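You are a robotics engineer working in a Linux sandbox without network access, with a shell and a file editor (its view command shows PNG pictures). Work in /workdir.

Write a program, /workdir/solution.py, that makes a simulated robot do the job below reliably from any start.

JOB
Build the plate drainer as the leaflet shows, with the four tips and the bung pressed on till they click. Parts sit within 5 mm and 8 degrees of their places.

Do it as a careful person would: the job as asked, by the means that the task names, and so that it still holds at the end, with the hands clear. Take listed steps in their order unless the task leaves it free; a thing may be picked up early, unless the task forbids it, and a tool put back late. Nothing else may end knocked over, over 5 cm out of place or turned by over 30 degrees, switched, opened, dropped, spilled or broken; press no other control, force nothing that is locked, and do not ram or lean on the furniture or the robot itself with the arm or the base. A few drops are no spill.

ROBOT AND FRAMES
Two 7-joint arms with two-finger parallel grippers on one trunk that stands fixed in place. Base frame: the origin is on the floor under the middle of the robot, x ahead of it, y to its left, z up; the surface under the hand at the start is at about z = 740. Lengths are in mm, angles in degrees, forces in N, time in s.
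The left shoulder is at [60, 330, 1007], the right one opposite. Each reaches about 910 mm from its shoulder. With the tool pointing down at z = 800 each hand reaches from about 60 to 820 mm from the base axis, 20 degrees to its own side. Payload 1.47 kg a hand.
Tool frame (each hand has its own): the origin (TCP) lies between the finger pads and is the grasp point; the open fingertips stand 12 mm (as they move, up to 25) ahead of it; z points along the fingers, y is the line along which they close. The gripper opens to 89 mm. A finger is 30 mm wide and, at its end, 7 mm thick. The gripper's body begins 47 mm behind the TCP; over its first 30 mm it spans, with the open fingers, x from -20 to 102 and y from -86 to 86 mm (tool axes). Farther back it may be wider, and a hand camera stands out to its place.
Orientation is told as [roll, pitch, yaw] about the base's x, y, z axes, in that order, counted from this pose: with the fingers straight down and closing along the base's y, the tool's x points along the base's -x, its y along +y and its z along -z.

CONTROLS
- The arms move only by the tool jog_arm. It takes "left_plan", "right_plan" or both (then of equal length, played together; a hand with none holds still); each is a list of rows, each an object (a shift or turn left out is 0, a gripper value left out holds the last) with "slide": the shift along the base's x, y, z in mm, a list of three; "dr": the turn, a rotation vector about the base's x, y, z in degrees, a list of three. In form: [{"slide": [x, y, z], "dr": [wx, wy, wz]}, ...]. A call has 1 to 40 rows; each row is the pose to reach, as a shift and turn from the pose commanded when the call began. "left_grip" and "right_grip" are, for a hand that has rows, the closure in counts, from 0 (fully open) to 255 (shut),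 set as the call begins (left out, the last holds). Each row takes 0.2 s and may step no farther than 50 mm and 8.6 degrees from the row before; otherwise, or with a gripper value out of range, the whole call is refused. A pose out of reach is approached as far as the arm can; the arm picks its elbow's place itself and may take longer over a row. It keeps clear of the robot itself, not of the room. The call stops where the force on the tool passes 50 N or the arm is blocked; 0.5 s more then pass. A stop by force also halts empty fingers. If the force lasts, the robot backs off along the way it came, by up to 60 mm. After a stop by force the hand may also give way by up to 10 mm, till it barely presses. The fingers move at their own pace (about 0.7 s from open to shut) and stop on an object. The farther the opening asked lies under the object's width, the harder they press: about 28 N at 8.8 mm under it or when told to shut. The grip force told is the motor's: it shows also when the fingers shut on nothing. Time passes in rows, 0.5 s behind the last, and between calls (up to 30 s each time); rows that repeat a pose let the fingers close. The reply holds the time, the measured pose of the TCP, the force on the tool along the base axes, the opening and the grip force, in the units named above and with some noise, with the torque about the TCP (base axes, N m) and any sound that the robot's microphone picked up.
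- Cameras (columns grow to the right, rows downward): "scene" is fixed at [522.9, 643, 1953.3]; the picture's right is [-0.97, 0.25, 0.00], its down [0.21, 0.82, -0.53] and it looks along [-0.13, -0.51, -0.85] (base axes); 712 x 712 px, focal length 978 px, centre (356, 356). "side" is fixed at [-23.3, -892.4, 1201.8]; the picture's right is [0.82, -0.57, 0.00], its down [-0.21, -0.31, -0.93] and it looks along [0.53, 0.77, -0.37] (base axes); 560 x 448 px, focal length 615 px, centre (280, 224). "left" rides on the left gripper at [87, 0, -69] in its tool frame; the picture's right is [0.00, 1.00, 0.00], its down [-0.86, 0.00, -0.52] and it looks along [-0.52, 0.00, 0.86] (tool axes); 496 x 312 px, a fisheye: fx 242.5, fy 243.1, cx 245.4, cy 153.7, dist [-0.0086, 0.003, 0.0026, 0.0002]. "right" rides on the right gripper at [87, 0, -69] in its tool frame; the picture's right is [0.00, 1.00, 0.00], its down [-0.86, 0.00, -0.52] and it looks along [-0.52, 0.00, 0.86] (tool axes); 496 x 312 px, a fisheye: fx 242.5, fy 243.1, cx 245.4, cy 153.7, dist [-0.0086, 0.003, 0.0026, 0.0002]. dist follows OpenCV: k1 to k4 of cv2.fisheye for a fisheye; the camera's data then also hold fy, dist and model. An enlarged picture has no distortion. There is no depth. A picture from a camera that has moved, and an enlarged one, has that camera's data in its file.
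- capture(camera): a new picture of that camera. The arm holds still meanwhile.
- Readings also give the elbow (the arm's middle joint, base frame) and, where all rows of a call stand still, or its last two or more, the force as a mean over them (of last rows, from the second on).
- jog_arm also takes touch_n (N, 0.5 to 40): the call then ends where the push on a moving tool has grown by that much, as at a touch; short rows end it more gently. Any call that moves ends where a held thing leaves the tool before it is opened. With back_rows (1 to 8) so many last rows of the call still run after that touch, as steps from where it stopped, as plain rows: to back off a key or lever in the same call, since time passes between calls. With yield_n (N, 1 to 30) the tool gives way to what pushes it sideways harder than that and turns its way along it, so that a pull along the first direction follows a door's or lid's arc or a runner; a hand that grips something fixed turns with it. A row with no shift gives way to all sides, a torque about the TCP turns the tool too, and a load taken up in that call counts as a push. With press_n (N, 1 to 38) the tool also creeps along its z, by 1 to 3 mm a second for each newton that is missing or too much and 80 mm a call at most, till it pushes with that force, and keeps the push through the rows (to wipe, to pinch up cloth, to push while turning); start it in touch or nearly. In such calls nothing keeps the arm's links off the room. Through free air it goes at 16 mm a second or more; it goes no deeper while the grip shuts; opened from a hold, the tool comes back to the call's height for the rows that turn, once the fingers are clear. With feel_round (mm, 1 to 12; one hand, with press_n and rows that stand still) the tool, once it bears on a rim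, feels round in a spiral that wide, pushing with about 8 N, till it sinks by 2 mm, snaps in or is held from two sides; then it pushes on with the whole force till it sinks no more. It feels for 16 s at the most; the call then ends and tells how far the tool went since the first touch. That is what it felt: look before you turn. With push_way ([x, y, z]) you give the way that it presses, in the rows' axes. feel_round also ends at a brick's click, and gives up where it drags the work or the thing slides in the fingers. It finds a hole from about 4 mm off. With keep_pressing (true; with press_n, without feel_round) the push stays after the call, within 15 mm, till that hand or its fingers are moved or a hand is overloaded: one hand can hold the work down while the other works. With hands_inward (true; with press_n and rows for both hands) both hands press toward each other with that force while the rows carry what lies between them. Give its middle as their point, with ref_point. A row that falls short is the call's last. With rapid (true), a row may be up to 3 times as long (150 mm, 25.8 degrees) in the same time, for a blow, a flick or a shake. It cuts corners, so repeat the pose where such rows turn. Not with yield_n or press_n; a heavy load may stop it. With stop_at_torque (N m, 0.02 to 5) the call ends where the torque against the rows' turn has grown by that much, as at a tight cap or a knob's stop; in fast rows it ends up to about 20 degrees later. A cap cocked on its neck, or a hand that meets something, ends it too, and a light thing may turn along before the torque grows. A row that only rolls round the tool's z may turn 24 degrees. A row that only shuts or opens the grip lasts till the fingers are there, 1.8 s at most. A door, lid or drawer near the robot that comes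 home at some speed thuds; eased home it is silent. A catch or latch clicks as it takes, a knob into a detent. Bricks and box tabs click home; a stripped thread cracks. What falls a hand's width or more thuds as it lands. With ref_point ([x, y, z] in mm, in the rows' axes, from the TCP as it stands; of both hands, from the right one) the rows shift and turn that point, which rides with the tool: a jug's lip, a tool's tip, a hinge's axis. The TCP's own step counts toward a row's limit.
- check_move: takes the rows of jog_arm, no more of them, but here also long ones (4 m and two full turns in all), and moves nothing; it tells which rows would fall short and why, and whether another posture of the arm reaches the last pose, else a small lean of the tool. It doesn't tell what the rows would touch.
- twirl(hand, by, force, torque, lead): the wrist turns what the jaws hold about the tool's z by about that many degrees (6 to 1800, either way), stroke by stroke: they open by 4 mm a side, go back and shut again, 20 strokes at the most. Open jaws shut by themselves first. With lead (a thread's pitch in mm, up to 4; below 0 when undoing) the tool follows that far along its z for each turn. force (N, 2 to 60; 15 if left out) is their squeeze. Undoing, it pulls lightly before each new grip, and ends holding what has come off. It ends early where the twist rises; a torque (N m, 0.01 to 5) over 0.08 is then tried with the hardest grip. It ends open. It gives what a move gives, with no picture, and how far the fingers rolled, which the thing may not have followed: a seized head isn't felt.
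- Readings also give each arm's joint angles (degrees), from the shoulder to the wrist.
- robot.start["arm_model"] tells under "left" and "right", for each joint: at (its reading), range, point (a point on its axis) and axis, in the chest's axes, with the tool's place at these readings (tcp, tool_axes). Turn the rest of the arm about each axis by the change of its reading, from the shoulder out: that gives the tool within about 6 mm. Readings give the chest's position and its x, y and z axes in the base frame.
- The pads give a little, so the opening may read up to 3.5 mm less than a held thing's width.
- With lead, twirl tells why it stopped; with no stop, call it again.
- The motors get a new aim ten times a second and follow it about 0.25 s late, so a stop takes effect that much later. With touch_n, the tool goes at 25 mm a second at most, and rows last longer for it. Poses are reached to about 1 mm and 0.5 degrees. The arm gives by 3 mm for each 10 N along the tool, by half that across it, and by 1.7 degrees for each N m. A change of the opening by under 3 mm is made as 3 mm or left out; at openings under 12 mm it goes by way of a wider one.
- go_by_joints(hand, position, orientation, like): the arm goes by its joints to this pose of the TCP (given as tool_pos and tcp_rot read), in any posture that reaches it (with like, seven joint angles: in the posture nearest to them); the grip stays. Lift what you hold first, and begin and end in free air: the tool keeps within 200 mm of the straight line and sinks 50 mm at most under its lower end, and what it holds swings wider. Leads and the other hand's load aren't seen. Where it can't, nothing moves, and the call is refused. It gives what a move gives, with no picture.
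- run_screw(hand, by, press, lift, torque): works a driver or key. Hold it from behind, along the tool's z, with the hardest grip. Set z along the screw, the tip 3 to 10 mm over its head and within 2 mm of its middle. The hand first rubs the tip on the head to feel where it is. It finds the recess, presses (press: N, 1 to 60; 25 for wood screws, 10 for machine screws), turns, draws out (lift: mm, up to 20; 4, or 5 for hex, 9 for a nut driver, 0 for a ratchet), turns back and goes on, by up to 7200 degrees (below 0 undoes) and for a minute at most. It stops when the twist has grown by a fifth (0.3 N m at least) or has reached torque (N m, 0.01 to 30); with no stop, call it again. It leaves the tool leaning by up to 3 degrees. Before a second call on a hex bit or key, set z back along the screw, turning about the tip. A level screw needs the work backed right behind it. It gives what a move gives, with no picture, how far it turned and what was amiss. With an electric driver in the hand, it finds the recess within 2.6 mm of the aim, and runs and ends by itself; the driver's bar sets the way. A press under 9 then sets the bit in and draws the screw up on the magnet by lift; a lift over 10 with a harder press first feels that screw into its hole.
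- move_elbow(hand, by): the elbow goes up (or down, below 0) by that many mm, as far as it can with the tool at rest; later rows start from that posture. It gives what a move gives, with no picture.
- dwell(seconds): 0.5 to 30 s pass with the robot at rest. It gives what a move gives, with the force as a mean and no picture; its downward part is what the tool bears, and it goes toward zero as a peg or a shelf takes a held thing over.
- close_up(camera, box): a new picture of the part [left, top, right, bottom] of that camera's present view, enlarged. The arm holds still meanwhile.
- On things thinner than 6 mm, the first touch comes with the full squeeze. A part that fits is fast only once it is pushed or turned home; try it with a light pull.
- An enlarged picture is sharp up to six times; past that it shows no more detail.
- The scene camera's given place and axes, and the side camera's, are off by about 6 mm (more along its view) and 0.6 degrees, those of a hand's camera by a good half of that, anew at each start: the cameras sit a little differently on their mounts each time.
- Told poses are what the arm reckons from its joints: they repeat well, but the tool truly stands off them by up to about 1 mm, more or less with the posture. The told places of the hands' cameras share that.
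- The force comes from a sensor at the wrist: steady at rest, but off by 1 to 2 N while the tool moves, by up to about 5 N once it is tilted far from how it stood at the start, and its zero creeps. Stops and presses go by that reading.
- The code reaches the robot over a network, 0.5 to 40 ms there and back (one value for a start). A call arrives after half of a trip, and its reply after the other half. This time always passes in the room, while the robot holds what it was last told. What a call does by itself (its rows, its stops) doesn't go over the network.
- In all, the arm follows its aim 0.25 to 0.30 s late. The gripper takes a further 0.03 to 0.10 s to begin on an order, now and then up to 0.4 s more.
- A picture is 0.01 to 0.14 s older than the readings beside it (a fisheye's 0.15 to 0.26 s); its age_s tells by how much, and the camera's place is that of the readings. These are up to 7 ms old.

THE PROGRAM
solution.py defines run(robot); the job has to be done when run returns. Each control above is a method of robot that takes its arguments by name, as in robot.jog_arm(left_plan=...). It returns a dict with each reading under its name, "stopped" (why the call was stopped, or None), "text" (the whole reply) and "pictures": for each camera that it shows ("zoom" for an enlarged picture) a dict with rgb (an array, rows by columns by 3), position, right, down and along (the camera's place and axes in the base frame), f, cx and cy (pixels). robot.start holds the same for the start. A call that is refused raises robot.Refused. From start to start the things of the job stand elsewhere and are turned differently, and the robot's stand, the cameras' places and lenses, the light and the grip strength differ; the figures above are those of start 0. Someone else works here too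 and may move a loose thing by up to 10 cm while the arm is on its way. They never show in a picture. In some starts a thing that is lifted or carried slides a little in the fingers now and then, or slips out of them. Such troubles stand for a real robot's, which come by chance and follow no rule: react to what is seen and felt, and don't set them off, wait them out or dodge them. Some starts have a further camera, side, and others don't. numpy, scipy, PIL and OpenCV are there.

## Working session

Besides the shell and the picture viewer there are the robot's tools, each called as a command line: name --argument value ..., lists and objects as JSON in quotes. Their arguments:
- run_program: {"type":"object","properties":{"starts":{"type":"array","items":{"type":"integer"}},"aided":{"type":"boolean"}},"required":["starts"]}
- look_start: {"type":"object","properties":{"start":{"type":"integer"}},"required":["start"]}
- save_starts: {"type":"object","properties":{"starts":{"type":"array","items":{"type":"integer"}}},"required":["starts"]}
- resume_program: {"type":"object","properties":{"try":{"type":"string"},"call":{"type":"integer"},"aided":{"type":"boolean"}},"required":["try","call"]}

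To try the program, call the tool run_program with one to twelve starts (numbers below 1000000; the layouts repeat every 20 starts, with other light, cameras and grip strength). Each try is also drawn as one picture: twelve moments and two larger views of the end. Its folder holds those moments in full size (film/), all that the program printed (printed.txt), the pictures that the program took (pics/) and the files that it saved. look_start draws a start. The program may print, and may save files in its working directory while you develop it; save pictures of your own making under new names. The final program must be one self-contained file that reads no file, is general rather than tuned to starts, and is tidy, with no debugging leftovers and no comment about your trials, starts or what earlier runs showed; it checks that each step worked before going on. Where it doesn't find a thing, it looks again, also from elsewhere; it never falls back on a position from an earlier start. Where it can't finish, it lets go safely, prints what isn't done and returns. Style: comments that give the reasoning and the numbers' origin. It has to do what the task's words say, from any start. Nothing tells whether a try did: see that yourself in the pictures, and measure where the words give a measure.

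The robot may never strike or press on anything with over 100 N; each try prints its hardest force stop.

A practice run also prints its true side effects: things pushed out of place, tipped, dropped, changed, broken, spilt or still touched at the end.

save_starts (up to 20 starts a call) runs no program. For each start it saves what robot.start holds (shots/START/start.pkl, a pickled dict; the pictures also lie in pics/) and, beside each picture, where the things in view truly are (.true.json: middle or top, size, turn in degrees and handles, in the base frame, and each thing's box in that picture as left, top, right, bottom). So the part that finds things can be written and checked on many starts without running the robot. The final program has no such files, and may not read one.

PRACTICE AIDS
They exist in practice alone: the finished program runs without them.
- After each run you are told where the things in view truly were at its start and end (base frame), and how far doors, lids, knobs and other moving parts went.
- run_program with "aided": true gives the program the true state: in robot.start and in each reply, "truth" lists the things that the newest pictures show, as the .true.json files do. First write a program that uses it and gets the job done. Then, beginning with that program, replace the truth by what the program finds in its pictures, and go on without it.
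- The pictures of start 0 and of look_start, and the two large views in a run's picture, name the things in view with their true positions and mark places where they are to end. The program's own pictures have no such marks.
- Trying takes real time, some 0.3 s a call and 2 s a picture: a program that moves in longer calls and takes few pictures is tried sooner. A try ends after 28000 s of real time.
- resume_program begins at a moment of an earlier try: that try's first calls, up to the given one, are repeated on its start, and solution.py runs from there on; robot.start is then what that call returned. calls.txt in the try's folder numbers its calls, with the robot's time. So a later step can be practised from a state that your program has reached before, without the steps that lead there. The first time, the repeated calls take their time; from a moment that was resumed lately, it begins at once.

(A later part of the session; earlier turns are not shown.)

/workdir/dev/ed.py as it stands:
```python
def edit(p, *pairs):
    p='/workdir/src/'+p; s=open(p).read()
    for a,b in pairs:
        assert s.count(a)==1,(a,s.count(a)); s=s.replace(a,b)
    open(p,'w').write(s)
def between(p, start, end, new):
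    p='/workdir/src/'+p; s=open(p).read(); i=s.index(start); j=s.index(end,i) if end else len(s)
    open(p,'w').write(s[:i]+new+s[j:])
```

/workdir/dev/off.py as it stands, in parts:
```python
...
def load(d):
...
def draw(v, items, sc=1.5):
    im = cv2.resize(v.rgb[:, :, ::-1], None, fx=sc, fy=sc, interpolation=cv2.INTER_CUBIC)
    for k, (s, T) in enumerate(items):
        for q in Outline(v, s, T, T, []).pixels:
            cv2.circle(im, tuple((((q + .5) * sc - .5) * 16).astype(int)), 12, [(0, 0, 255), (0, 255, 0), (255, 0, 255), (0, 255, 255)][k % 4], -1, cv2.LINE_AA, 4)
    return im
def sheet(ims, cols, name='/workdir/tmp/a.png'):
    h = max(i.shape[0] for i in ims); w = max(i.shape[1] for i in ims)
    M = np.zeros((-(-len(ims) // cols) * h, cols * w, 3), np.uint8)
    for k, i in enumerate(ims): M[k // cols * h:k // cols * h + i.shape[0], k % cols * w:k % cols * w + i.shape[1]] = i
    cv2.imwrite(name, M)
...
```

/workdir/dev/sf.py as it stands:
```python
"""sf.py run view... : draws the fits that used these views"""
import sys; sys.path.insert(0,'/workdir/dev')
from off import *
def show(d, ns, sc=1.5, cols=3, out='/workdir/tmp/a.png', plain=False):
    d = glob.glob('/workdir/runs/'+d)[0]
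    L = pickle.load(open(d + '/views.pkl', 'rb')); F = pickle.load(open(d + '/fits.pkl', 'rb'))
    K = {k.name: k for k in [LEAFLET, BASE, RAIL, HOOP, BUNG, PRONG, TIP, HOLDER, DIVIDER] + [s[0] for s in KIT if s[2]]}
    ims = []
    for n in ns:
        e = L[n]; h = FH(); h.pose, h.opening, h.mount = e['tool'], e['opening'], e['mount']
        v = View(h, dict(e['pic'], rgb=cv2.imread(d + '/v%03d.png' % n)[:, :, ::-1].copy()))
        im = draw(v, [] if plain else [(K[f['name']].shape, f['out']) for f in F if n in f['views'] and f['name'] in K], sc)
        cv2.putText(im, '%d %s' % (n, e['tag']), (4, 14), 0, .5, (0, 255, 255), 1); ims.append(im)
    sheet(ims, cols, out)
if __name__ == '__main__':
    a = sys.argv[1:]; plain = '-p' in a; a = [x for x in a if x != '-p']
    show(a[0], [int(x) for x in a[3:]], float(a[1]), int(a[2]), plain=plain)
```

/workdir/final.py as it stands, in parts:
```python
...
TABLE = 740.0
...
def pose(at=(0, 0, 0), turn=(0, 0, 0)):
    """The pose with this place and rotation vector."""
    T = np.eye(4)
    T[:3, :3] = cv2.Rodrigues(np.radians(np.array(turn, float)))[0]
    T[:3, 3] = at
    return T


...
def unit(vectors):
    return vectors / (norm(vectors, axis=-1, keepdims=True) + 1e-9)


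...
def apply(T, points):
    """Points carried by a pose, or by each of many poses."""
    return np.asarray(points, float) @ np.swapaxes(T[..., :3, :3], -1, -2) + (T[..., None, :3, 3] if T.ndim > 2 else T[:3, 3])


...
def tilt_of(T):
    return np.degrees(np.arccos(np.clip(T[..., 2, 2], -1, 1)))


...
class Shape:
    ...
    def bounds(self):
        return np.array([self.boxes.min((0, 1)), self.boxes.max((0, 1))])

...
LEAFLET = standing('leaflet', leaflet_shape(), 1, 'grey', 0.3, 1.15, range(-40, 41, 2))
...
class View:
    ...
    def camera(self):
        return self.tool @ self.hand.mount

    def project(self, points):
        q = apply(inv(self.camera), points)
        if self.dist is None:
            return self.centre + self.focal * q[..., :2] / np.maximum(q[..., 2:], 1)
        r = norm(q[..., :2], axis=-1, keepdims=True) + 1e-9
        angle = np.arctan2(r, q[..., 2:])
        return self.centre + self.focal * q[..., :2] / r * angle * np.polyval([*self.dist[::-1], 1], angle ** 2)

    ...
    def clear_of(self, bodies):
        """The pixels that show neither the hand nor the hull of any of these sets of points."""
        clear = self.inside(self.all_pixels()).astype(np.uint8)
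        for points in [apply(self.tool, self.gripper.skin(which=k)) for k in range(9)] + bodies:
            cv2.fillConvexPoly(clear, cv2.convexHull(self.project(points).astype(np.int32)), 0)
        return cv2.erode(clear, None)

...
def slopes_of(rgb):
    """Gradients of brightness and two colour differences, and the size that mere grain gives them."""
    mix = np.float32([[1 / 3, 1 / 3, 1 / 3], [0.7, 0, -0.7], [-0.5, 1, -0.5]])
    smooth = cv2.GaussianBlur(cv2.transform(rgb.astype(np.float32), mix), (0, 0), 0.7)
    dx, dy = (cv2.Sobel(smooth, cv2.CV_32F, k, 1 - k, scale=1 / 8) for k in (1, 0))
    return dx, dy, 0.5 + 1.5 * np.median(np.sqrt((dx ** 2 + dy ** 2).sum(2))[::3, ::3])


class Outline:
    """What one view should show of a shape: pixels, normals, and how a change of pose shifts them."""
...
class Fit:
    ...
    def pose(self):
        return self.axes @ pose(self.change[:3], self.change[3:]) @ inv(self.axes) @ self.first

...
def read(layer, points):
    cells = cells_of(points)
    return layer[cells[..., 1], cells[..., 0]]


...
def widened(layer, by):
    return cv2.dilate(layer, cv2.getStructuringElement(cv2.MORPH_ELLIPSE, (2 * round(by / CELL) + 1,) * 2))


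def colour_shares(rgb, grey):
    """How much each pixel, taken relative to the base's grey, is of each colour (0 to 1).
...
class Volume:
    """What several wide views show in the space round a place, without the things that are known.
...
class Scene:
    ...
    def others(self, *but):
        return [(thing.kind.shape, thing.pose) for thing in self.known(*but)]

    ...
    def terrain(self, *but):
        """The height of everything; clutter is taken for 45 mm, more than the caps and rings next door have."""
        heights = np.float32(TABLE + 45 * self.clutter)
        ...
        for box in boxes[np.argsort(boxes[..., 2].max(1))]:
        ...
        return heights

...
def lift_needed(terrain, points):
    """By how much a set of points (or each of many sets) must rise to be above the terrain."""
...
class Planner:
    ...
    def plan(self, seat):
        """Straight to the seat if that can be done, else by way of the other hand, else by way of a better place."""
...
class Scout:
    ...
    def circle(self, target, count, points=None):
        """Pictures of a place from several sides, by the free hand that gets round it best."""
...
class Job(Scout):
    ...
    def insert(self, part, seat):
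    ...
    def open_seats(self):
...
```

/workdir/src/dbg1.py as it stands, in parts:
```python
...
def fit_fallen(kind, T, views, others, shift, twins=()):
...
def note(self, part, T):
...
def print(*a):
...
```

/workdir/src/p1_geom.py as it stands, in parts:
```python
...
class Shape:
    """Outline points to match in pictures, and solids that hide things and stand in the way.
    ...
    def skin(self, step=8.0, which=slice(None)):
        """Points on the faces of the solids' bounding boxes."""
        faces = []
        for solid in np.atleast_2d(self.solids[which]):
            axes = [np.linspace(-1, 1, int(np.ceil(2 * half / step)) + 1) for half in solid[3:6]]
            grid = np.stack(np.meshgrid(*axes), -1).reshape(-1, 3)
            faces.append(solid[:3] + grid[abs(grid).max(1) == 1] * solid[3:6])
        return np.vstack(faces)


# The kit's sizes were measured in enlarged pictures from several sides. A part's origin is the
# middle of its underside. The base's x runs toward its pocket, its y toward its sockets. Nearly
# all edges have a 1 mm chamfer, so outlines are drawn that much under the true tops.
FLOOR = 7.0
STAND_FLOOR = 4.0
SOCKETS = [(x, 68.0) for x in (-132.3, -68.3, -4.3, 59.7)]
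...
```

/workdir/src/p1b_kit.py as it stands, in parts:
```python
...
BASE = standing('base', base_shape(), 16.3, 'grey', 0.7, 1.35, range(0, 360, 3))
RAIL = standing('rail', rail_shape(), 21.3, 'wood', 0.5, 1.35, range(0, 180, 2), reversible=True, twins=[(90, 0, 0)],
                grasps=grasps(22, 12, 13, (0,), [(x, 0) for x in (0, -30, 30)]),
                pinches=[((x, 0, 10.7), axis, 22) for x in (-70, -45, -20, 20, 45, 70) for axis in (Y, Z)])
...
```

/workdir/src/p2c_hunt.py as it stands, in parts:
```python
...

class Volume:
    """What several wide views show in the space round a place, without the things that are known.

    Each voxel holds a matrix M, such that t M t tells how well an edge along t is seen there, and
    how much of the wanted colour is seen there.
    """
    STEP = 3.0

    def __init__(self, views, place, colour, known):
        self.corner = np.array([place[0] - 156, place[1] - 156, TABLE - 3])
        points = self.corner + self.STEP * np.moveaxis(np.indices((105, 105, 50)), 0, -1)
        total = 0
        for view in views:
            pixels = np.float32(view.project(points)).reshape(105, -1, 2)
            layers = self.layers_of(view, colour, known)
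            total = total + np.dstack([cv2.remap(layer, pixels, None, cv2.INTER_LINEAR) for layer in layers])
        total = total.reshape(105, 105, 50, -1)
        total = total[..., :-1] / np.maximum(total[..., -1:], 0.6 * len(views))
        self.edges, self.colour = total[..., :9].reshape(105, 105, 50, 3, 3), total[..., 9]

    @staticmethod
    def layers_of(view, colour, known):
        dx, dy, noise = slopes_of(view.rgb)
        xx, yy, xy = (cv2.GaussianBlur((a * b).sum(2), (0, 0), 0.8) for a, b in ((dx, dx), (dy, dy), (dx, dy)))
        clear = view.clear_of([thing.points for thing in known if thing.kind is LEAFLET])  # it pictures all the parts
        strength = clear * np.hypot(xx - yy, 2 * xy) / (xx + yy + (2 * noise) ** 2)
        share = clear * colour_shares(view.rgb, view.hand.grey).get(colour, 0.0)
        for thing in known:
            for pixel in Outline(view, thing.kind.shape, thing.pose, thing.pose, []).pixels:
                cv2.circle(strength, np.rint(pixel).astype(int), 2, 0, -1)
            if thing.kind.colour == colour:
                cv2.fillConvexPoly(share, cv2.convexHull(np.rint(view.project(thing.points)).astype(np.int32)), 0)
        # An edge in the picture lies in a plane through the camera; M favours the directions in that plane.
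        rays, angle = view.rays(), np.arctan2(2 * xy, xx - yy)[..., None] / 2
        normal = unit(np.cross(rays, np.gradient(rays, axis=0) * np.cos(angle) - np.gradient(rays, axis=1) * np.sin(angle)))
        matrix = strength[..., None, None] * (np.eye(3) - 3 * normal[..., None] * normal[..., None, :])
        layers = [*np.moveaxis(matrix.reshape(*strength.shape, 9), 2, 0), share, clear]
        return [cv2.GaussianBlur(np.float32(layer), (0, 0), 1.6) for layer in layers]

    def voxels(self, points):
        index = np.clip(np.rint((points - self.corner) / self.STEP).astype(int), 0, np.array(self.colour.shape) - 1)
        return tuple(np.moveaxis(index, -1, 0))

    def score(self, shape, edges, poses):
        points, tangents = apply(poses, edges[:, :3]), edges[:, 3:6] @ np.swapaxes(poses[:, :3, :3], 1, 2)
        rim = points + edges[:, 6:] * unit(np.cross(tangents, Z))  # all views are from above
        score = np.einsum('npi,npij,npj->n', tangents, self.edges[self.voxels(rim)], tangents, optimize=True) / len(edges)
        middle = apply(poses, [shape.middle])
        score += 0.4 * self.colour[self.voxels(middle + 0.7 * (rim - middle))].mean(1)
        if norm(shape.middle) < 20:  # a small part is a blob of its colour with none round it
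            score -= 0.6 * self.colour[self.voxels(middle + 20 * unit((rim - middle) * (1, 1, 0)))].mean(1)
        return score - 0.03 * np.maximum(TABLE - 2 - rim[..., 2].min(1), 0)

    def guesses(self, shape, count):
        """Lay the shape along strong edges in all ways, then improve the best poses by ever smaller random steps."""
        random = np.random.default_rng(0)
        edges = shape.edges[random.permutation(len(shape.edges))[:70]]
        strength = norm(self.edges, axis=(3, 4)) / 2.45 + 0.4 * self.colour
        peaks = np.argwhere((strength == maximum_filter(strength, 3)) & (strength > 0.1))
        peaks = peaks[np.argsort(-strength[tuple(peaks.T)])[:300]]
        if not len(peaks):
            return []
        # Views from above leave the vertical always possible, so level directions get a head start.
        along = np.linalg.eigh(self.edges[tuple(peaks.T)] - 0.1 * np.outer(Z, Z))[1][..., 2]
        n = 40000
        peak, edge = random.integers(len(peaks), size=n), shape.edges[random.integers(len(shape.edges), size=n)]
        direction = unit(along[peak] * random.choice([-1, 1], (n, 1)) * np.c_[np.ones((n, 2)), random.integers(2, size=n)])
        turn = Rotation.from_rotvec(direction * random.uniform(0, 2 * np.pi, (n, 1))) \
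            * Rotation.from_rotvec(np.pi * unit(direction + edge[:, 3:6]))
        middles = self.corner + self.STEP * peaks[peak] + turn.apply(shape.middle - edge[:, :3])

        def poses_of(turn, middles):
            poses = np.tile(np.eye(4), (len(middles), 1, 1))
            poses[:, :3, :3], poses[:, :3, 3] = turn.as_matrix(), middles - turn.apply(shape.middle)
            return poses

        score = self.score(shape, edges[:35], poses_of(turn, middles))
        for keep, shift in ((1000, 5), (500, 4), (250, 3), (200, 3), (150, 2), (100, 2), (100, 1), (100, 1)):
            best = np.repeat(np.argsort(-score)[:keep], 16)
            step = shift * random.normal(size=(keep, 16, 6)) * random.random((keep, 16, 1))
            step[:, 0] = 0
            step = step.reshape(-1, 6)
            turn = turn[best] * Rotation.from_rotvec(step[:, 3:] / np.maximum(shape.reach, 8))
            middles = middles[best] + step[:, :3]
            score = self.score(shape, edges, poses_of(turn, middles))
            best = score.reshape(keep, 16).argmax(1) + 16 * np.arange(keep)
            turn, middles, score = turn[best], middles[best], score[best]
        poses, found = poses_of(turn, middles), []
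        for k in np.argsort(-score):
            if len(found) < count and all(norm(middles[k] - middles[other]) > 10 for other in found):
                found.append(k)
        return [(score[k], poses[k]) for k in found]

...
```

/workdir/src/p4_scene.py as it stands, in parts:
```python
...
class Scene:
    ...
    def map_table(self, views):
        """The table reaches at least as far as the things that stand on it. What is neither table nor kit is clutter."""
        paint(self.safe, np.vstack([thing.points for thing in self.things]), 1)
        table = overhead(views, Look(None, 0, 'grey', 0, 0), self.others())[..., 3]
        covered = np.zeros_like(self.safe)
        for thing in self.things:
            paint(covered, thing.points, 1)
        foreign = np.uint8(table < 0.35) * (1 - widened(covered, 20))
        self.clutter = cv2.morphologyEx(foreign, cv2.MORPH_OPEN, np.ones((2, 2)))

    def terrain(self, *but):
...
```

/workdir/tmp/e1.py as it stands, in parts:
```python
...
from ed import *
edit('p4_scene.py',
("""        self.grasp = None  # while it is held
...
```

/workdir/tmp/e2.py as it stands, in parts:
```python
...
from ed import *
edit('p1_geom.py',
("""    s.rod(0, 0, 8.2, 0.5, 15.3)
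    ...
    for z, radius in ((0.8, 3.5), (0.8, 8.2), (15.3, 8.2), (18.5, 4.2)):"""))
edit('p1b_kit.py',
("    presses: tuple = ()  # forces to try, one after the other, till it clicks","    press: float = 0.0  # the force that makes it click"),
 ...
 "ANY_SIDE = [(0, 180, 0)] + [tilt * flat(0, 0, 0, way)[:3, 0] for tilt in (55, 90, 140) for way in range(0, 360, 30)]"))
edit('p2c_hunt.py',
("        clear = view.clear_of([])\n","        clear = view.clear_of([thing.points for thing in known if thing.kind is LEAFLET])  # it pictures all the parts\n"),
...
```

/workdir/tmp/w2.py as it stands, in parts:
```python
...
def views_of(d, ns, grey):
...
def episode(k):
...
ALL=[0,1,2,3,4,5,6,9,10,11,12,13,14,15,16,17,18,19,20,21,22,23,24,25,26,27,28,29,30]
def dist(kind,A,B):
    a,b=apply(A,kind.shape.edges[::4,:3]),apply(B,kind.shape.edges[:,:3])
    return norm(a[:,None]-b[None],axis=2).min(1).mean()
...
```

```bash
cd /workdir; python3 - <<'EOF'
import sys; sys.path.insert(0,'dev')
from ed import *
between('p2c_hunt.py','class Volume:','    def guesses', '''class Volume:
    """What several wide views show of a lost part in the space round a place; all that is known is left out.

    Each voxel holds a matrix M, such that t M t tells how well an edge along t is seen there, and
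    how much of the part's colour is seen there.
    """
    STEP = 3.0

    def __init__(self, views, place, kind, scene):
        self.kind, self.scene, self.terrain = kind, scene, widened(scene.terrain(), 5)
        self.corner = np.array([place[0] - 156, place[1] - 156, TABLE - 3])
        points = self.corner + self.STEP * np.moveaxis(np.indices((105, 105, 50)), 0, -1)
        total = 0
        for view in views:
            pixels = np.float32(view.project(points)).reshape(105, -1, 2)
            total = total + np.dstack([cv2.remap(layer, pixels, None, cv2.INTER_LINEAR) for layer in self.layers_of(view)])
        total = total.reshape(105, 105, 50, -1)
        total = total[..., :-1] / np.maximum(total[..., -1:], 0.6 * len(views))
        self.edges, self.colour = total[..., :9].reshape(105, 105, 50, 3, 3), total[..., 9]

    def layers_of(self, view):
        known, colour = self.scene.known(), self.kind.colour
        rays, eye = view.rays(), view.camera[:3, 3]
        ground = eye + rays * (TABLE - eye[2]) / np.minimum(rays[..., 2:], -0.05)
        clear = view.clear_of([thing.points for thing in known if thing.kind is LEAFLET])  # it pictures all the parts
        clear *= 1 - read(widened(self.scene.clutter, 8), ground)
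        dx, dy, noise = slopes_of(view.rgb)
        xx, yy, xy = (cv2.GaussianBlur((a * b).sum(2), (0, 0), 0.8) for a, b in ((dx, dx), (dy, dy), (dx, dy)))
        strength = clear * np.hypot(xx - yy, 2 * xy) / (xx + yy + (2 * noise) ** 2)
        share = clear * colour_shares(view.rgb, view.hand.grey).get(colour, 0.0)
        for thing in known:
            for pixel in Outline(view, thing.kind.shape, thing.pose, thing.pose, []).pixels:
                cv2.circle(strength, np.rint(pixel).astype(int), 2, 0, -1)
            if thing.kind.colour == colour:
                cv2.fillConvexPoly(share, cv2.convexHull(np.rint(view.project(thing.points)).astype(np.int32)), 0)
        # An edge in the picture lies in a plane through the camera; M favours the directions in that plane.
        angle = np.arctan2(2 * xy, xx - yy)[..., None] / 2
        normal = unit(np.cross(rays, np.gradient(rays, axis=0) * np.cos(angle) - np.gradient(rays, axis=1) * np.sin(angle)))
        matrix = strength[..., None, None] * (np.eye(3) - 3 * normal[..., None] * normal[..., None, :])
        layers = [*np.moveaxis(matrix.reshape(*strength.shape, 9), 2, 0), share, clear]
        return [cv2.GaussianBlur(np.float32(layer), (0, 0), 1.6) for layer in layers]

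    def voxels(self, points):
        index = np.clip(np.rint((points - self.corner) / self.STEP).astype(int), 0, np.array(self.colour.shape) - 1)
        return tuple(np.moveaxis(index, -1, 0))

    def score(self, edges, poses):
        """How well these outline points match at each pose. Sinking into the table or floating in the air counts against it."""
        shape = self.kind.shape
        points, tangents = apply(poses, edges[:, :3]), edges[:, 3:6] @ np.swapaxes(poses[:, :3, :3], 1, 2)
        rim = points + edges[:, 6:] * unit(np.cross(tangents, Z))  # all views are from above
        score = np.einsum('npi,npij,npj->n', tangents, self.edges[self.voxels(rim)], tangents, optimize=True) / len(edges)
        middle = apply(poses, [shape.middle])
        score += 0.4 * self.colour[self.voxels(middle + 0.7 * (rim - middle))].mean(1)
        if norm(shape.middle) < 20:  # a small part is a blob of its colour with none round it
            score -= 0.6 * self.colour[self.voxels(middle + 20 * unit((rim - middle) * (1, 1, 0)))].mean(1)
        floating = np.maximum(-lift_needed(self.terrain, rim) - 9, 0)
        return score - 0.03 * np.maximum(TABLE - 2 - rim[..., 2].min(1), 0) - 0.01 * floating

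''')
edit('p2c_hunt.py',("def guesses(self, shape, count):","def guesses(self, count):"),("        random = np.random.default_rng(0)\n        edges = shape","        shape, random = self.kind.shape, np.random.default_rng(0)\n        edges = shape"),
 ("self.score(shape, edges[:35],","self.score(edges[:35],"),("self.score(shape, edges, poses_of","self.score(edges, poses_of"))
EOF
(python3 tmp/w2.py 0 1 2 3 4 5 6 9 10 11 12 13 14 15 16 > tmp/o0 2>&1 & python3 tmp/w2.py 17 18 19 20 21 22 23 24 25 26 27 28 29 30 > tmp/o1 2>&1; wait); cat tmp/o0 tmp/o1
```

```text
0 hoop  true 0.64 *0.66/0.80  0.47/0.59 *0.43/0.80  0.41/0.61  0.41/0.38 *0.39/0.69 [606. 248. 740.] 0.9 1.4 2.4
1 rail  true 0.07  0.38/0.60  0.38/0.58  0.38/0.59  0.36/0.60  0.35/0.58  0.34/0.17 [397.   8. 771.] 0.7 1.8 3.0
2 rail  true 0.04  0.33/0.46  0.32/0.45  0.32/0.48  0.30/0.42  0.30/0.54  0.30/0.33 [390.  61. 759.] 0.8 1.8 3.1
3 hoop  true 0.42 *0.44/0.66  0.34/0.47  0.33/0.46  0.29/0.50  0.28/0.48  0.26/0.30 [496.  94. 765.] 1.0 1.5 2.3
4 hoop  true 0.53 *0.58/0.73  0.39/0.43  0.38/0.38 *0.38/0.73  0.37/0.60  0.34/0.36 [291.  -3. 743.] 1.1 1.6 2.6
5 tip   true  -   0.59/0.42 [656. -79. 756.] 0.9 1.9 0.4
6 rail  true 0.23  0.37/0.66  0.35/0.56  0.32/0.22  0.32/0.36  0.32/0.42  0.32/0.43 [251.  -8. 752.] 1.0 2.1 3.3
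9 rail  true 0.02  0.23/0.53  0.23/0.40  0.22/0.40  0.22/0.29  0.22/0.38  0.22/0.28 [358. 298. 843.] 0.7 1.8 2.1
10 rail  true 0.15  0.45/0.39  0.44/0.62  0.40/0.39  0.40/0.51  0.40/0.36  0.39/0.37 [230.  -4. 773.] 0.9 2.0 3.0
11 hoop  true 0.35 *0.37/0.66  0.31/0.41  0.31/0.42  0.30/0.44  0.30/0.41  0.29/0.40 [415. 181. 769.] 0.8 1.8 2.4
12 hoop  true 0.40 *0.42/0.63  0.31/0.42  0.30/0.33  0.28/0.38  0.27/0.42  0.26/0.45 [469. 163. 763.] 0.9 1.7 2.4
13 hoop  true 0.33 *0.37/0.68 *0.35/0.69  0.31/0.59  0.31/0.48  0.31/0.30  0.30/0.42 [542. 106. 761.] 0.9 1.6 1.5
14 hoop  true 0.55 *0.53/0.77  0.41/0.60  0.39/0.44  0.38/0.48  0.38/0.36  0.36/0.28 [511. 275. 756.] 0.9 1.6 1.6
15 hoop  true 0.44 *0.43/0.71  0.31/0.45 *0.29/0.58  0.29/0.32  0.28/0.14  0.26/0.27 [537. 226. 757.] 0.9 1.7 1.6
16 bung  true 0.56 *0.59/0.51 [338. -69. 755.] 0.9 1.8 0.2
17 bung  true 0.48 *0.52/0.73 [294. -32. 749.] 0.9 1.7 0.3
18 tip   true 0.52 *0.62/0.49 [350. 299. 749.] 0.9 1.5 0.2
19 tip   true 0.61 *0.67/0.68 [418. 355. 776.] 0.8 1.5 0.3
20 tip   true  -   0.19/0.24  0.18/0.39  0.18/0.25  0.18/0.25  0.17/0.38  0.16/0.27 [402.  84. 869.] 0.9 1.7 1.4
21 hoop  true 0.38 *0.38/0.64  0.27/0.43  0.27/0.43  0.27/0.43  0.27/0.51  0.27/0.50 [426. 187. 759.] 0.9 1.7 1.8
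22 hoop  true 0.45 *0.52/0.79  0.36/0.52  0.36/0.43  0.35/0.56  0.35/0.43  0.34/0.31 [523. 233. 761.] 0.9 1.6 2.4
23 hoop  true 0.32 *0.29/0.53  0.28/0.54  0.27/0.54  0.27/0.47  0.27/0.58  0.25/0.53 [433. 352. 796.] 0.9 1.6 2.0
24 prong true 0.53 *0.57/0.64 *0.51/0.60 *0.51/0.52 [564. 180. 744.] 0.9 1.4 0.9
25 prong true 0.65 *0.73/0.74 *0.66/0.68 [287.  17. 745.] 0.9 1.5 0.7
26 prong true 0.52 *0.56/0.67 *0.53/0.67  0.47/0.58 [468.  -2. 760.] 0.9 1.4 0.9
27 hoop  true 0.45 *0.46/0.70 *0.40/0.70 *0.34/0.63  0.34/0.49 *0.33/0.58  0.33/0.36 [409.  76. 761.] 0.8 1.4 2.4
28 prong true 0.28 *0.32/0.59 *0.32/0.52  0.31/0.46  0.27/0.54  0.27/0.35  0.27/0.48 [542.  87. 803.] 0.9 1.3 1.6
29 rail  true 0.09  0.38/0.53  0.37/0.53  0.36/0.41  0.35/0.47  0.34/0.36  0.33/0.49 [560.  14. 762.] 1.1 2.0 3.7
30 hoop  true  -   0.31/0.48  0.29/0.39  0.29/0.46  0.29/0.38  0.28/0.37  0.28/0.36 [406.  68. 781.] 1.0 1.7 2.3
```

```bash
cd /workdir; cat > tmp/w3.py <<'EOF'
import sys; sys.path.insert(0,'/workdir/tmp')
from w2 import *
ims=[]
for k in map(int,sys.argv[1:]):
    e,j,part,V=episode(k); vol=Volume(V,part.middle[:2],part.kind,j.scene)
    v=V[1]; L=vol.layers_of(v); G=vol.guesses(1)
    ims.append(draw(v,[(part.kind.shape,G[0][1])],1))
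    st=np.sqrt(sum(l**2 for l in L[:9]))/2.45
    ims.append(np.uint8(np.clip(np.dstack([(1-L[10])*120,L[9]*255,st*255]),0,255)))
sheet(ims,4)
EOF
python3 tmp/w3.py 10 6 1 29
```

```text
(no output)
```

View /workdir/tmp/a.png

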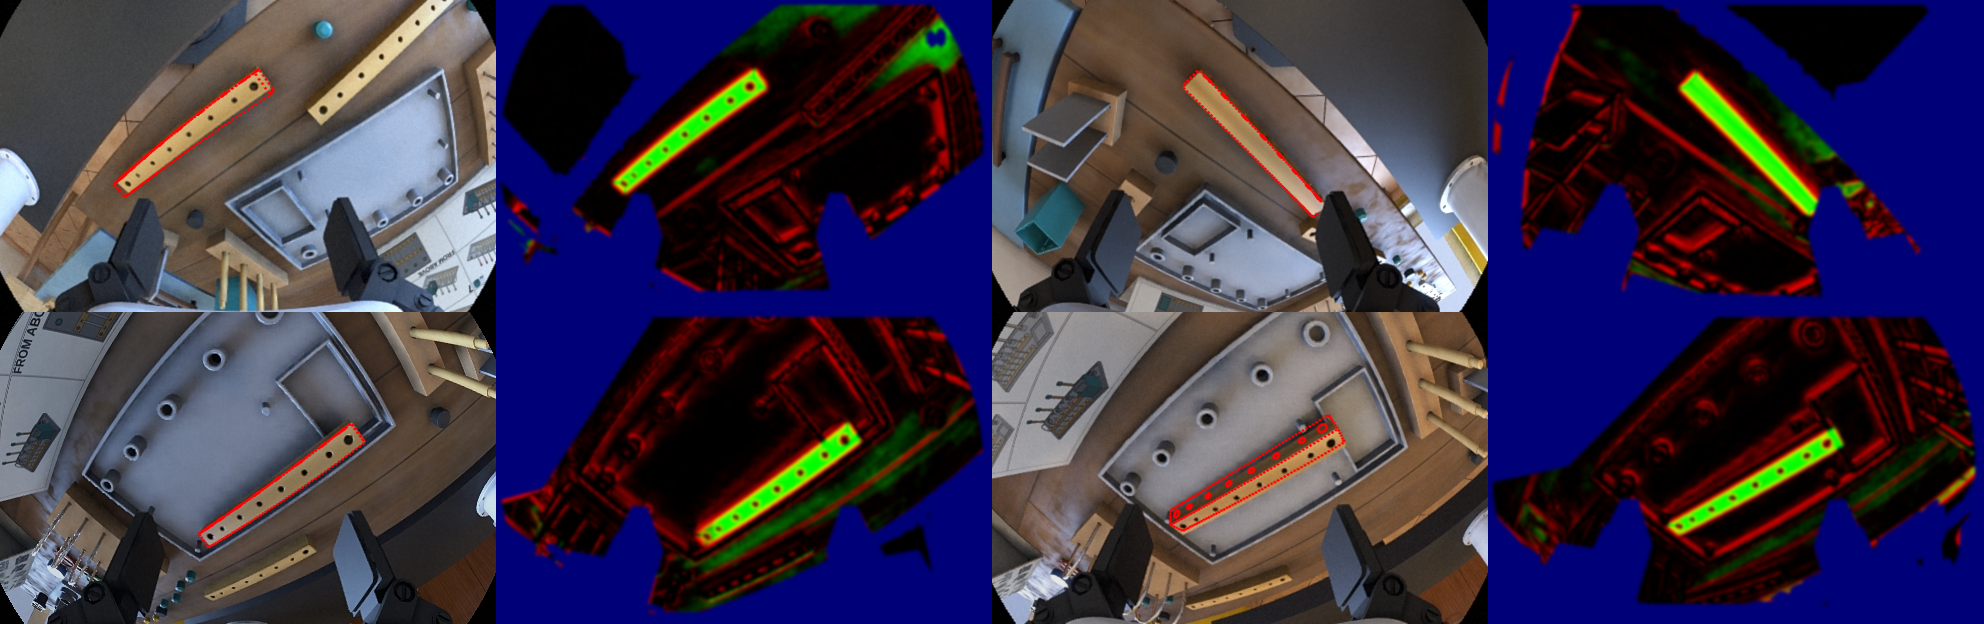

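```bash
cd /workdir; python3 - <<'EOF'
import sys; sys.path.insert(0,'dev')
from ed import *
edit('p2c_hunt.py',('''        middle = apply(poses, [shape.middle])
        score += 0.4 * self.colour[self.voxels(middle + 0.7 * (rim - middle))].mean(1)
        if norm(shape.middle) < 20:  # a small part is a blob of its colour with none round it
            score -= 0.6 * self.colour[self.voxels(middle + 20 * unit((rim - middle) * (1, 1, 0)))].mean(1)
''','''        if self.kind.colour:  # its colour should fill it and end round it
            inner, outer = (self.colour[self.voxels(apply(poses, shell))].mean(1) for shell in self.shells)
            score = score / 2 + 0.7 * (inner - outer)
'''),("        shape = self.kind.shape\n        points, tangents","        points, tangents"),
("total[..., 9]\n","total[..., 9] ** 2\n"),
("        self.corner = np.array(","""        half, ways = kind.shape.bounds[1] - kind.shape.middle, np.random.default_rng(0).uniform(-1, 1, (60, 3))
        ways[np.arange(60), np.random.default_rng(0).choice(3, 60, p=unit(1 / half) ** 2)] = np.sign(ways[:, 0] * ways[:, 1] * ways[:, 2])
        self.shells = [kind.shape.middle + ways * (half + grow) for grow in (-2.5, 6)]
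        self.corner = np.array("""))
edit('p4_scene.py',('''        self.clutter = cv2.morphologyEx(foreign, cv2.MORPH_OPEN, np.ones((2, 2)))
''','''        regions = cv2.connectedComponents(1 - cv2.morphologyEx(foreign, cv2.MORPH_OPEN, np.ones((2, 2))), connectivity=4)[1]
        self.clutter = np.uint8(regions != read(regions, self.things[0].middle))
'''))
EOF
sed -i 's/^def dist(kind,A,B):/def dist(kind,A,B):\n    if kind is RAIL: return min(norm(apply(A,kind.shape.boxes[0])[:,None]-apply(B,kind.shape.boxes[0])[None],axis=2).min(1).mean(),99)/' tmp/w2.py
(python3 tmp/w2.py 1 2 5 6 9 10 16 17  > tmp/o0 2>&1 & python3 tmp/w2.py 18 19 20 24 25 26 28 29 > tmp/o1 2>&1; wait); cat tmp/o0 tmp/o1
```

```text
Traceback (most recent call last):
  File "/workdir/tmp/w2.py", line 22, in <module>
    vol=Volume(V,part.middle[:2],kind,j.scene); t1=time.time(); G=vol.guesses(6); t2=time.time()
  File "lib", line 826, in __init__
  File "numpy/random/_generator.pyx", line 894, in numpy.random._generator.Generator.choice
ValueError: Probabilities do not sum to 1. See Notes section of docstring for more information.
18 tip   true 0.47 *0.56/0.61 [351. 300. 751.] 1.0 1.7 0.2
19 tip   true 0.61 *0.65/0.68 [418. 355. 775.] 1.0 1.7 0.2
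20 tip   true  -   0.10/0.18  0.09/0.38  0.09/0.30  0.08/0.37  0.08/0.21  0.08/0.25 [404.  87. 871.] 0.9 1.9 0.9
24 prong true 0.27 *0.31/0.60 *0.27/0.59 *0.27/0.52 [565. 181. 744.] 1.0 1.8 0.7
25 prong true 0.38 *0.45/0.70 *0.42/0.65 *0.38/0.62  0.36/0.54  0.34/0.56 [286.  18. 747.] 0.9 1.9 1.1
26 prong true 0.29 *0.32/0.75  0.29/0.62  0.25/0.58 [468.  -1. 763.] 0.9 1.8 0.7
28 prong true 0.13 *0.15/0.59 *0.14/0.49  0.14/0.43  0.13/0.57  0.13/0.53  0.13/0.69 [541.  87. 800.] 0.9 1.7 1.1
Traceback (most recent call last):
  File "/workdir/tmp/w2.py", line 22, in <module>
    vol=Volume(V,part.middle[:2],kind,j.scene); t1=time.time(); G=vol.guesses(6); t2=time.time()
  File "lib", line 826, in __init__
  File "numpy/random/_generator.pyx", line 894, in numpy.random._generator.Generator.choice
ValueError: Probabilities do not sum to 1. See Notes section of docstring for more information.
```

```bash
cd /workdir; python3 - <<'EOF'
import sys; sys.path.insert(0,'dev')
from ed import *
between('p2c_hunt.py',"        half, ways = kind.shape","        self.corner = np.array(","        self.shells = [kind.shape.shell(grow, 60) for grow in (-2.5, 6)]\n")
edit('p1_geom.py',('''        return np.vstack(faces)
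''','''        return np.vstack(faces)

    def shell(self, grow, count):
        """So many points on the whole shape's bounding box, grown by that much."""
        box = Shape()
        box.solids = np.r_[self.middle, np.maximum(self.bounds[1] - self.middle + grow, 0.1), 0][None]
        return np.random.default_rng(0).choice(box.skin(2.0), count)
'''))
edit('p2c_hunt.py',("total[..., 9] ** 2\n","total[..., 9]\n"),('''            inner, outer = (self.colour[self.voxels(apply(poses, shell))].mean(1) for shell in self.shells)
            score = score / 2 + 0.7 * (inner - outer)
''','''            inner, outer = (self.colour[self.voxels(apply(poses, shell))] for shell in self.shells)
            score = 0.7 * (score + inner.mean(1) - (outer ** 2).mean(1))
'''))
EOF
(python3 tmp/w2.py 1 2 5 6 9 10 16 17  > tmp/o0 2>&1 & python3 tmp/w2.py 18 19 20 24 25 26 28 29 > tmp/o1 2>&1; wait); cat tmp/o0 tmp/o1
```

```text
1 rail  true 0.46  0.72/0.64  0.64/0.52  0.63/0.61  0.61/0.41  0.59/0.49  0.59/0.58 [398.   6. 772.] 1.1 2.0 3.6
2 rail  true 0.44  0.67/0.53  0.60/0.45  0.59/0.38  0.57/0.54  0.56/0.43  0.56/0.45 [383.  49. 772.] 1.1 2.1 3.2
5 tip   true  -   0.73/0.36 [655. -79. 754.] 1.0 1.7 0.3
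6 rail  true 0.69  0.85/0.47  0.73/0.37 [248.  -7. 756.] 1.0 2.1 1.1
9 rail  true 0.13  0.28/0.26  0.28/0.27  0.28/0.21  0.27/0.30  0.27/0.33  0.27/0.24 [324. 198. 754.] 0.9 2.0 1.9
10 rail  true 0.51  0.73/0.55  0.71/0.55  0.67/0.51  0.67/0.41  0.66/0.57  0.66/0.49 [232.  -8. 759.] 0.8 1.9 3.4
16 bung  true 0.57  0.61/0.31 [338. -68. 755.] 1.0 1.6 0.2
17 bung  true 0.48 *0.55/0.73 [295. -33. 750.] 0.8 1.8 0.2
18 tip   true 0.64 *0.72/0.60 [350. 298. 749.] 1.0 1.8 0.3
19 tip   true 0.73  0.79/0.38 [417. 355. 776.] 1.0 1.6 0.2
20 tip   true  -   0.14/0.25  0.13/0.44  0.12/0.25  0.12/0.25  0.12/0.29  0.12/0.36 [401.  86. 870.] 1.1 1.9 1.3
24 prong true 0.50 *0.55/0.64 *0.51/0.53 [563. 177. 745.] 1.0 2.0 0.5
25 prong true 0.65 *0.72/0.74 *0.67/0.65 *0.63/0.63 [286.  20. 747.] 0.9 1.7 0.9
26 prong true 0.51 *0.55/0.75 *0.51/0.66  0.48/0.59 [467.  -0. 763.] 1.0 1.9 1.0
28 prong true 0.27 *0.33/0.53  0.32/0.46 *0.29/0.59  0.24/0.28  0.24/0.26  0.23/0.36 [542.  86. 811.] 0.9 1.9 1.8
29 rail  true 0.37  0.57/0.41  0.53/0.36  0.52/0.39  0.50/0.38  0.50/0.48 [554.  15. 771.] 0.9 1.9 3.0
```

```bash
cd /workdir; grep -n "guesses\|fallen\|look v1[56]" runs/018_start5/log.txt | sed -n 1,32p | cut -c1-200; python3 dev/sf.py 018_start5 1 4 157 158 159 160 161 162 163 164 -p
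```

```text
864:   look v150 right insert tip
866:   look v151 right insert tip
873:   look v152 right insert tip
875:   look v153 right insert tip
893:   look v154 right insert tip
895:   look v155 right insert tip
914:   look v156 right insert tip
919:   look v157 right locate tip
921:   look v158 right locate tip
923:   look v159 right locate tip
925:   look v160 right locate tip
926:   guesses [('0.57', [656, -78, 755])]
927:     fallen tip [157, 158, 159, 160] sup 0.48 n 339 [654.1, -79.6, 756.8] tilt 28
929:   look v161 right locate tip
931:   look v162 right locate tip
933:   look v163 right locate tip
934:     fallen tip [161, 162, 163] sup 0.45 n 195 [653.7, -79.7, 754.7] tilt 169
936:   look v164 right locate tip
938:   look v165 right locate tip
940:   look v166 right locate tip
942:   look v167 right locate tip
943:   guesses [('0.60', [655, -78, 755])]
944:     fallen tip [164, 165, 166, 167] sup 0.54 n 297 [655.3, -79.0, 755.2] tilt 152
946:   look v168 right locate tip
948:   look v169 right locate tip
951:     fallen tip [168, 169, 170] sup 0.44 n 190 [654.1, -79.8, 754.3] tilt 170
960:   guesses [('0.64', [653, -80, 757])]
961:     fallen tip [171, 172, 173, 174] sup 0.51 n 217 [654.1, -79.2, 753.6] tilt 177
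968:     fallen tip [175, 176, 177] sup 0.48 n 191 [654.2, -79.8, 755.0] tilt 165
977:   guesses [('0.40', [656, -79, 762])]
978:     fallen tip [178, 179, 180, 181] sup 0.46 n 178 [656.3, -78.9, 756.9] tilt 76
985:     fallen tip [182, 183, 184] sup 0.41 n 236 [653.6, -80.0, 756.0] tilt 11
```

View /workdir/tmp/a.png

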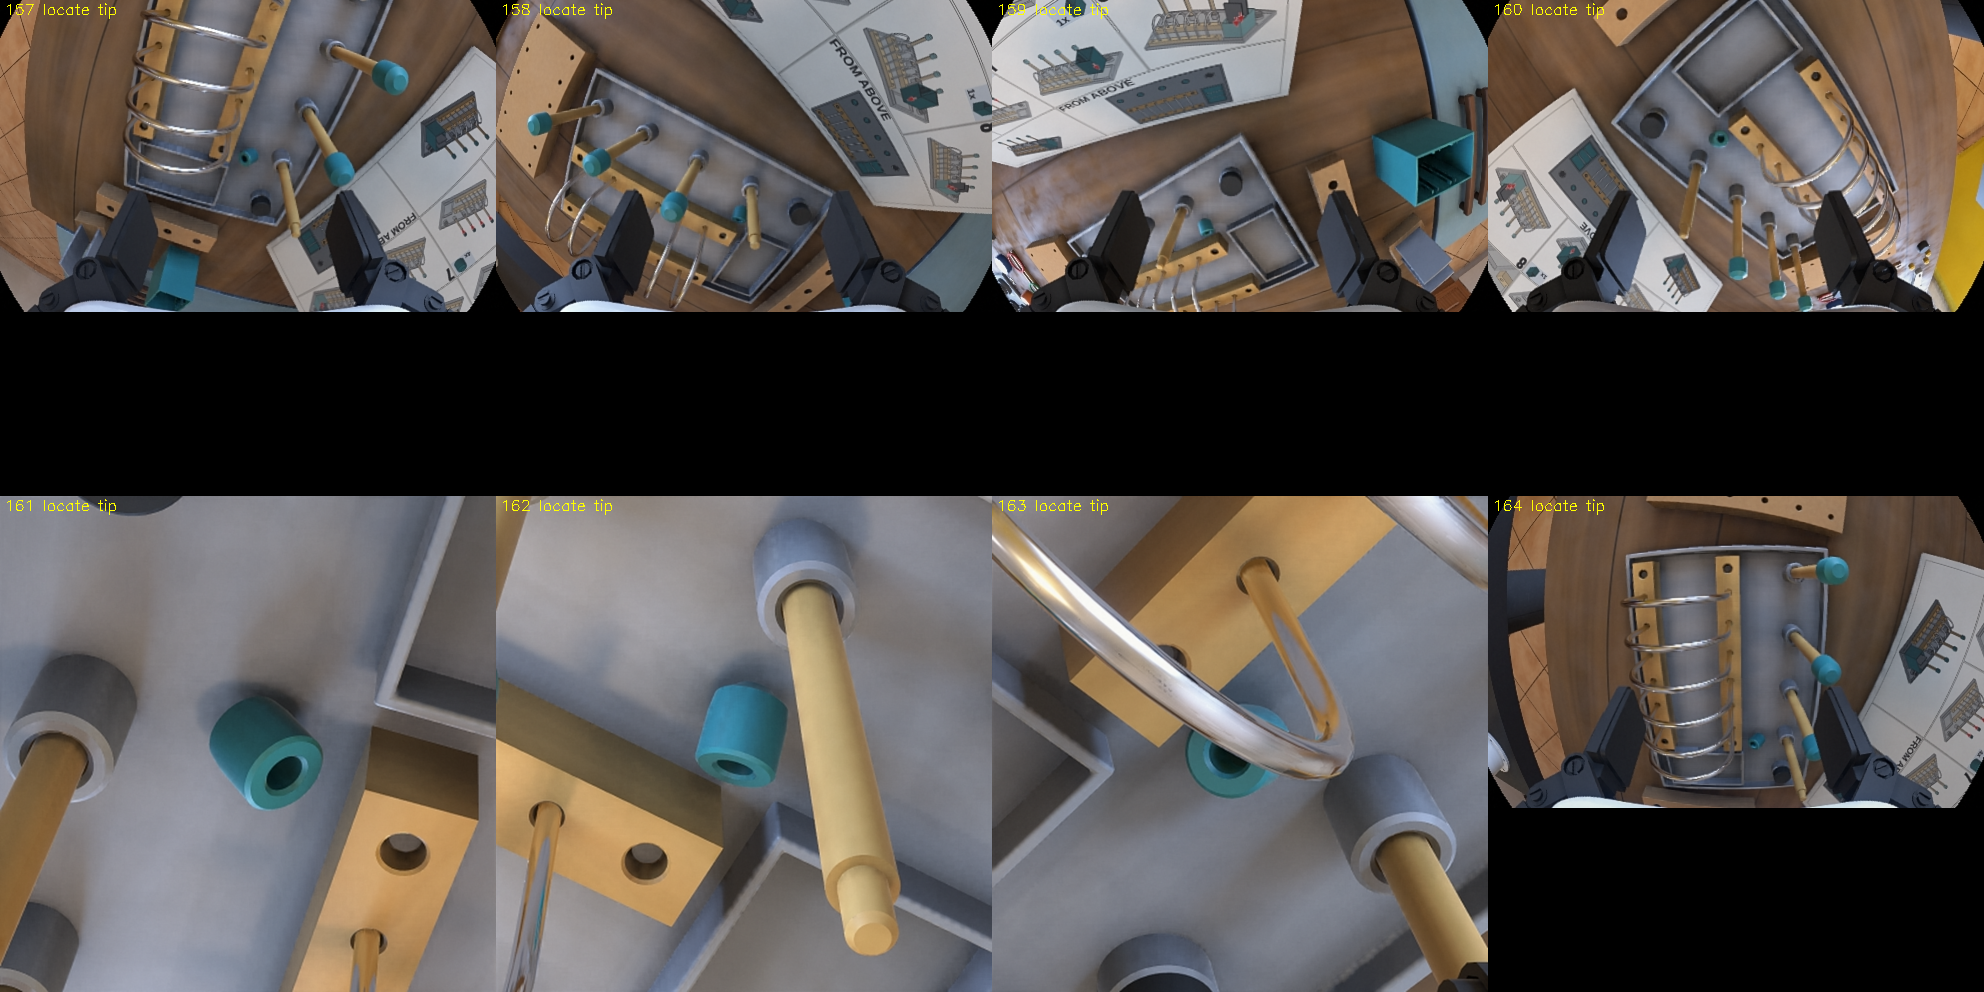

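```bash
cd /workdir; python3 - <<'EOF'
import sys; sys.path.insert(0,'dev')
from ed import *
edit('p1b_kit.py',("reversible=True, twins=[(90, 0, 0)],\n                grasps","reversible=True,\n                twins=[(roll, 0, 0) for roll in range(20, 180, 20)], grasps"))
EOF
cat > tmp/w4.py <<'EOF'
import sys; sys.path.insert(0,'/workdir/tmp')
from w2 import *
ims=[]
for k in [int(a) for a in sys.argv[1:]]:
    e,j,part,V=episode(k); kind=part.kind; others=j.scene.others(); t0=time.time()
    G=Volume(V,part.middle[:2],kind,j.scene).guesses(6)
    H=[part.pose]+[s.pose for s in j.open_seats() if s.kind is kind and all(s.hosts) and norm(s.pose[:2,3]-part.middle[:2])<80]
    fits=[(s,fit_fallen(kind,T,V,others,2.5)) for s,T in G+[(0.35,T) for T in H]]
    print(k,kind.name,'hyp',['%.2f'%f.support for s,f in fits[len(G):]],'guess',['%.2f/%.2f'%(s,f.support) for s,f in fits[:len(G)]])
    s,f=max(fits,key=lambda p:p[0]+p[1].support)
    L=pickle.load(open(e['d']+'/views.pkl','rb')); S=pickle.load(open(e['d']+'/snaps.pkl','rb'))[e['n']]
    C=views_of(e['d'],[n for n in range(e['first'][0],min(e['end'],e['first'][0]+18)) if L[n]['pic']['dist'] is None],S['grey'])
    C=[v for v in C if norm(v.project(apply(f.pose,kind.shape.middle))-v.size/2)<170][:3]
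    if not C: print('   no close views'); continue
    for shift in (2.5,1.5):
        f=fit_fallen(kind,f.pose,C,others,shift,kind.twins)
        print('    close %d sup %.2f'%(len(C),f.support),np.round(apply(f.pose,kind.shape.middle),1),'tilt %.0f'%tilt_of(f.pose),'d %.1f'%dist(kind,f.pose,e['truth']) if e['truth'] is not None else '','%.0fs'%(time.time()-t0),flush=True)
    j.note(part,f.pose)
    if part.parent is None:
        try:
            p=j.planner.plan(next(s for s in j.open_seats() if s.kind is kind)); print('    plan %.1f'%p.cost,'HO' if p.taker else 'SD' if p.via is not None else '')
        except Trouble as t: print('    ',t)
EOF
(python3 tmp/w4.py 1 2 5 10 29 > tmp/o0 2>&1 & python3 tmp/w4.py 16 18 19 23 24 26 28 30 > tmp/o1 2>&1; wait); cat tmp/o0 tmp/o1
```

```text
1 rail hyp ['0.19', '0.06', '0.37'] guess ['0.72/0.64', '0.64/0.52', '0.63/0.61', '0.61/0.41', '0.59/0.49', '0.59/0.58']
    close 3 sup 0.61 [398.9   7.3 767.6] tilt 159 d 1.4 15s
    close 3 sup 0.69 [399.8   7.4 767.6] tilt 163 d 0.0 20s
    plan 1.1 
2 rail hyp ['0.20', '0.85'] guess ['0.67/0.53', '0.60/0.45', '0.59/0.38', '0.57/0.54', '0.56/0.43', '0.56/0.45']
    close 3 sup 0.80 [382.7  50.7 767.9] tilt 5 d 0.0 14s
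    close 3 sup 0.80 [382.7  50.7 767.9] tilt 5 d 0.0 20s
    plan 2.8 
5 tip hyp ['0.17', '0.15'] guess ['0.73/0.36']
    close 3 sup 0.74 [655.1 -79.1 755.3] tilt 144  13s
    close 3 sup 0.74 [655.1 -79.1 755.3] tilt 144  22s
    plan 21.2 SD
10 rail hyp ['0.13'] guess ['0.73/0.55', '0.71/0.55', '0.67/0.51', '0.67/0.41', '0.66/0.57', '0.66/0.49']
    close 3 sup 0.91 [232.1  -5.4 750.8] tilt 0 d 0.0 13s
    close 3 sup 0.91 [232.1  -5.4 750.7] tilt 180 d 0.0 17s
    plan 1.6 
29 rail hyp ['0.22', '0.26'] guess ['0.57/0.41', '0.53/0.36', '0.52/0.39', '0.50/0.38', '0.50/0.48']
    close 3 sup 0.53 [554.2  -7.  765.9] tilt 4 d 21.1 10s
    close 3 sup 0.53 [554.2  -7.1 765.9] tilt 176 d 21.2 13s
    plan 1.2 
16 bung hyp ['0.12'] guess ['0.61/0.31']
    close 3 sup 0.63 [337.6 -68.9 750.8] tilt 0 d 0.2 15s
    close 3 sup 0.64 [337.7 -68.8 750.8] tilt 0 d 0.2 25s
    plan 2.2 
18 tip hyp ['0.15'] guess ['0.72/0.60']
    close 3 sup 0.66 [350.4 297.4 748.5] tilt 1 d 0.0 12s
    close 3 sup 0.66 [350.4 297.4 748.5] tilt 1 d 0.0 20s
    plan 10.3 
19 tip hyp ['0.15'] guess ['0.79/0.38']
    close 3 sup 0.74 [417.7 354.6 775.7] tilt 1 d 0.1 13s
    close 3 sup 0.74 [417.7 354.6 775.7] tilt 1 d 0.1 20s
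    plan 4.2 
23 hoop hyp ['0.07'] guess ['0.29/0.53', '0.28/0.54', '0.27/0.54', '0.27/0.47', '0.27/0.58', '0.25/0.53']
   no close views
24 prong hyp ['0.08', '0.07', '0.07'] guess ['0.55/0.64', '0.51/0.53']
    close 3 sup 0.65 [565.4 179.7 742.6] tilt 90 d 1.0 4s
    close 3 sup 0.68 [564.9 179.9 743.4] tilt 91 d 0.2 4s
    plan 9.8 SD
26 prong hyp ['0.09', '0.06'] guess ['0.55/0.75', '0.51/0.66', '0.48/0.59']
    close 3 sup 0.81 [467.2  -2.6 760.4] tilt 102 d 0.1 5s
    close 3 sup 0.81 [467.2  -2.6 760.4] tilt 102 d 0.1 6s
    plan 9.4 HO
28 prong hyp ['0.63', '0.63', '0.07'] guess ['0.33/0.53', '0.32/0.46', '0.29/0.59', '0.24/0.28', '0.24/0.26', '0.23/0.36']
    close 3 sup 0.88 [542.5  86.6 803.3] tilt 0 d 0.3 7s
    close 3 sup 0.88 [542.5  86.6 803.4] tilt 0 d 0.3 7s
30 hoop hyp ['0.56', '0.59', '0.57'] guess ['0.31/0.48', '0.29/0.39', '0.29/0.46', '0.29/0.38', '0.28/0.37', '0.28/0.36']
   no close views
```

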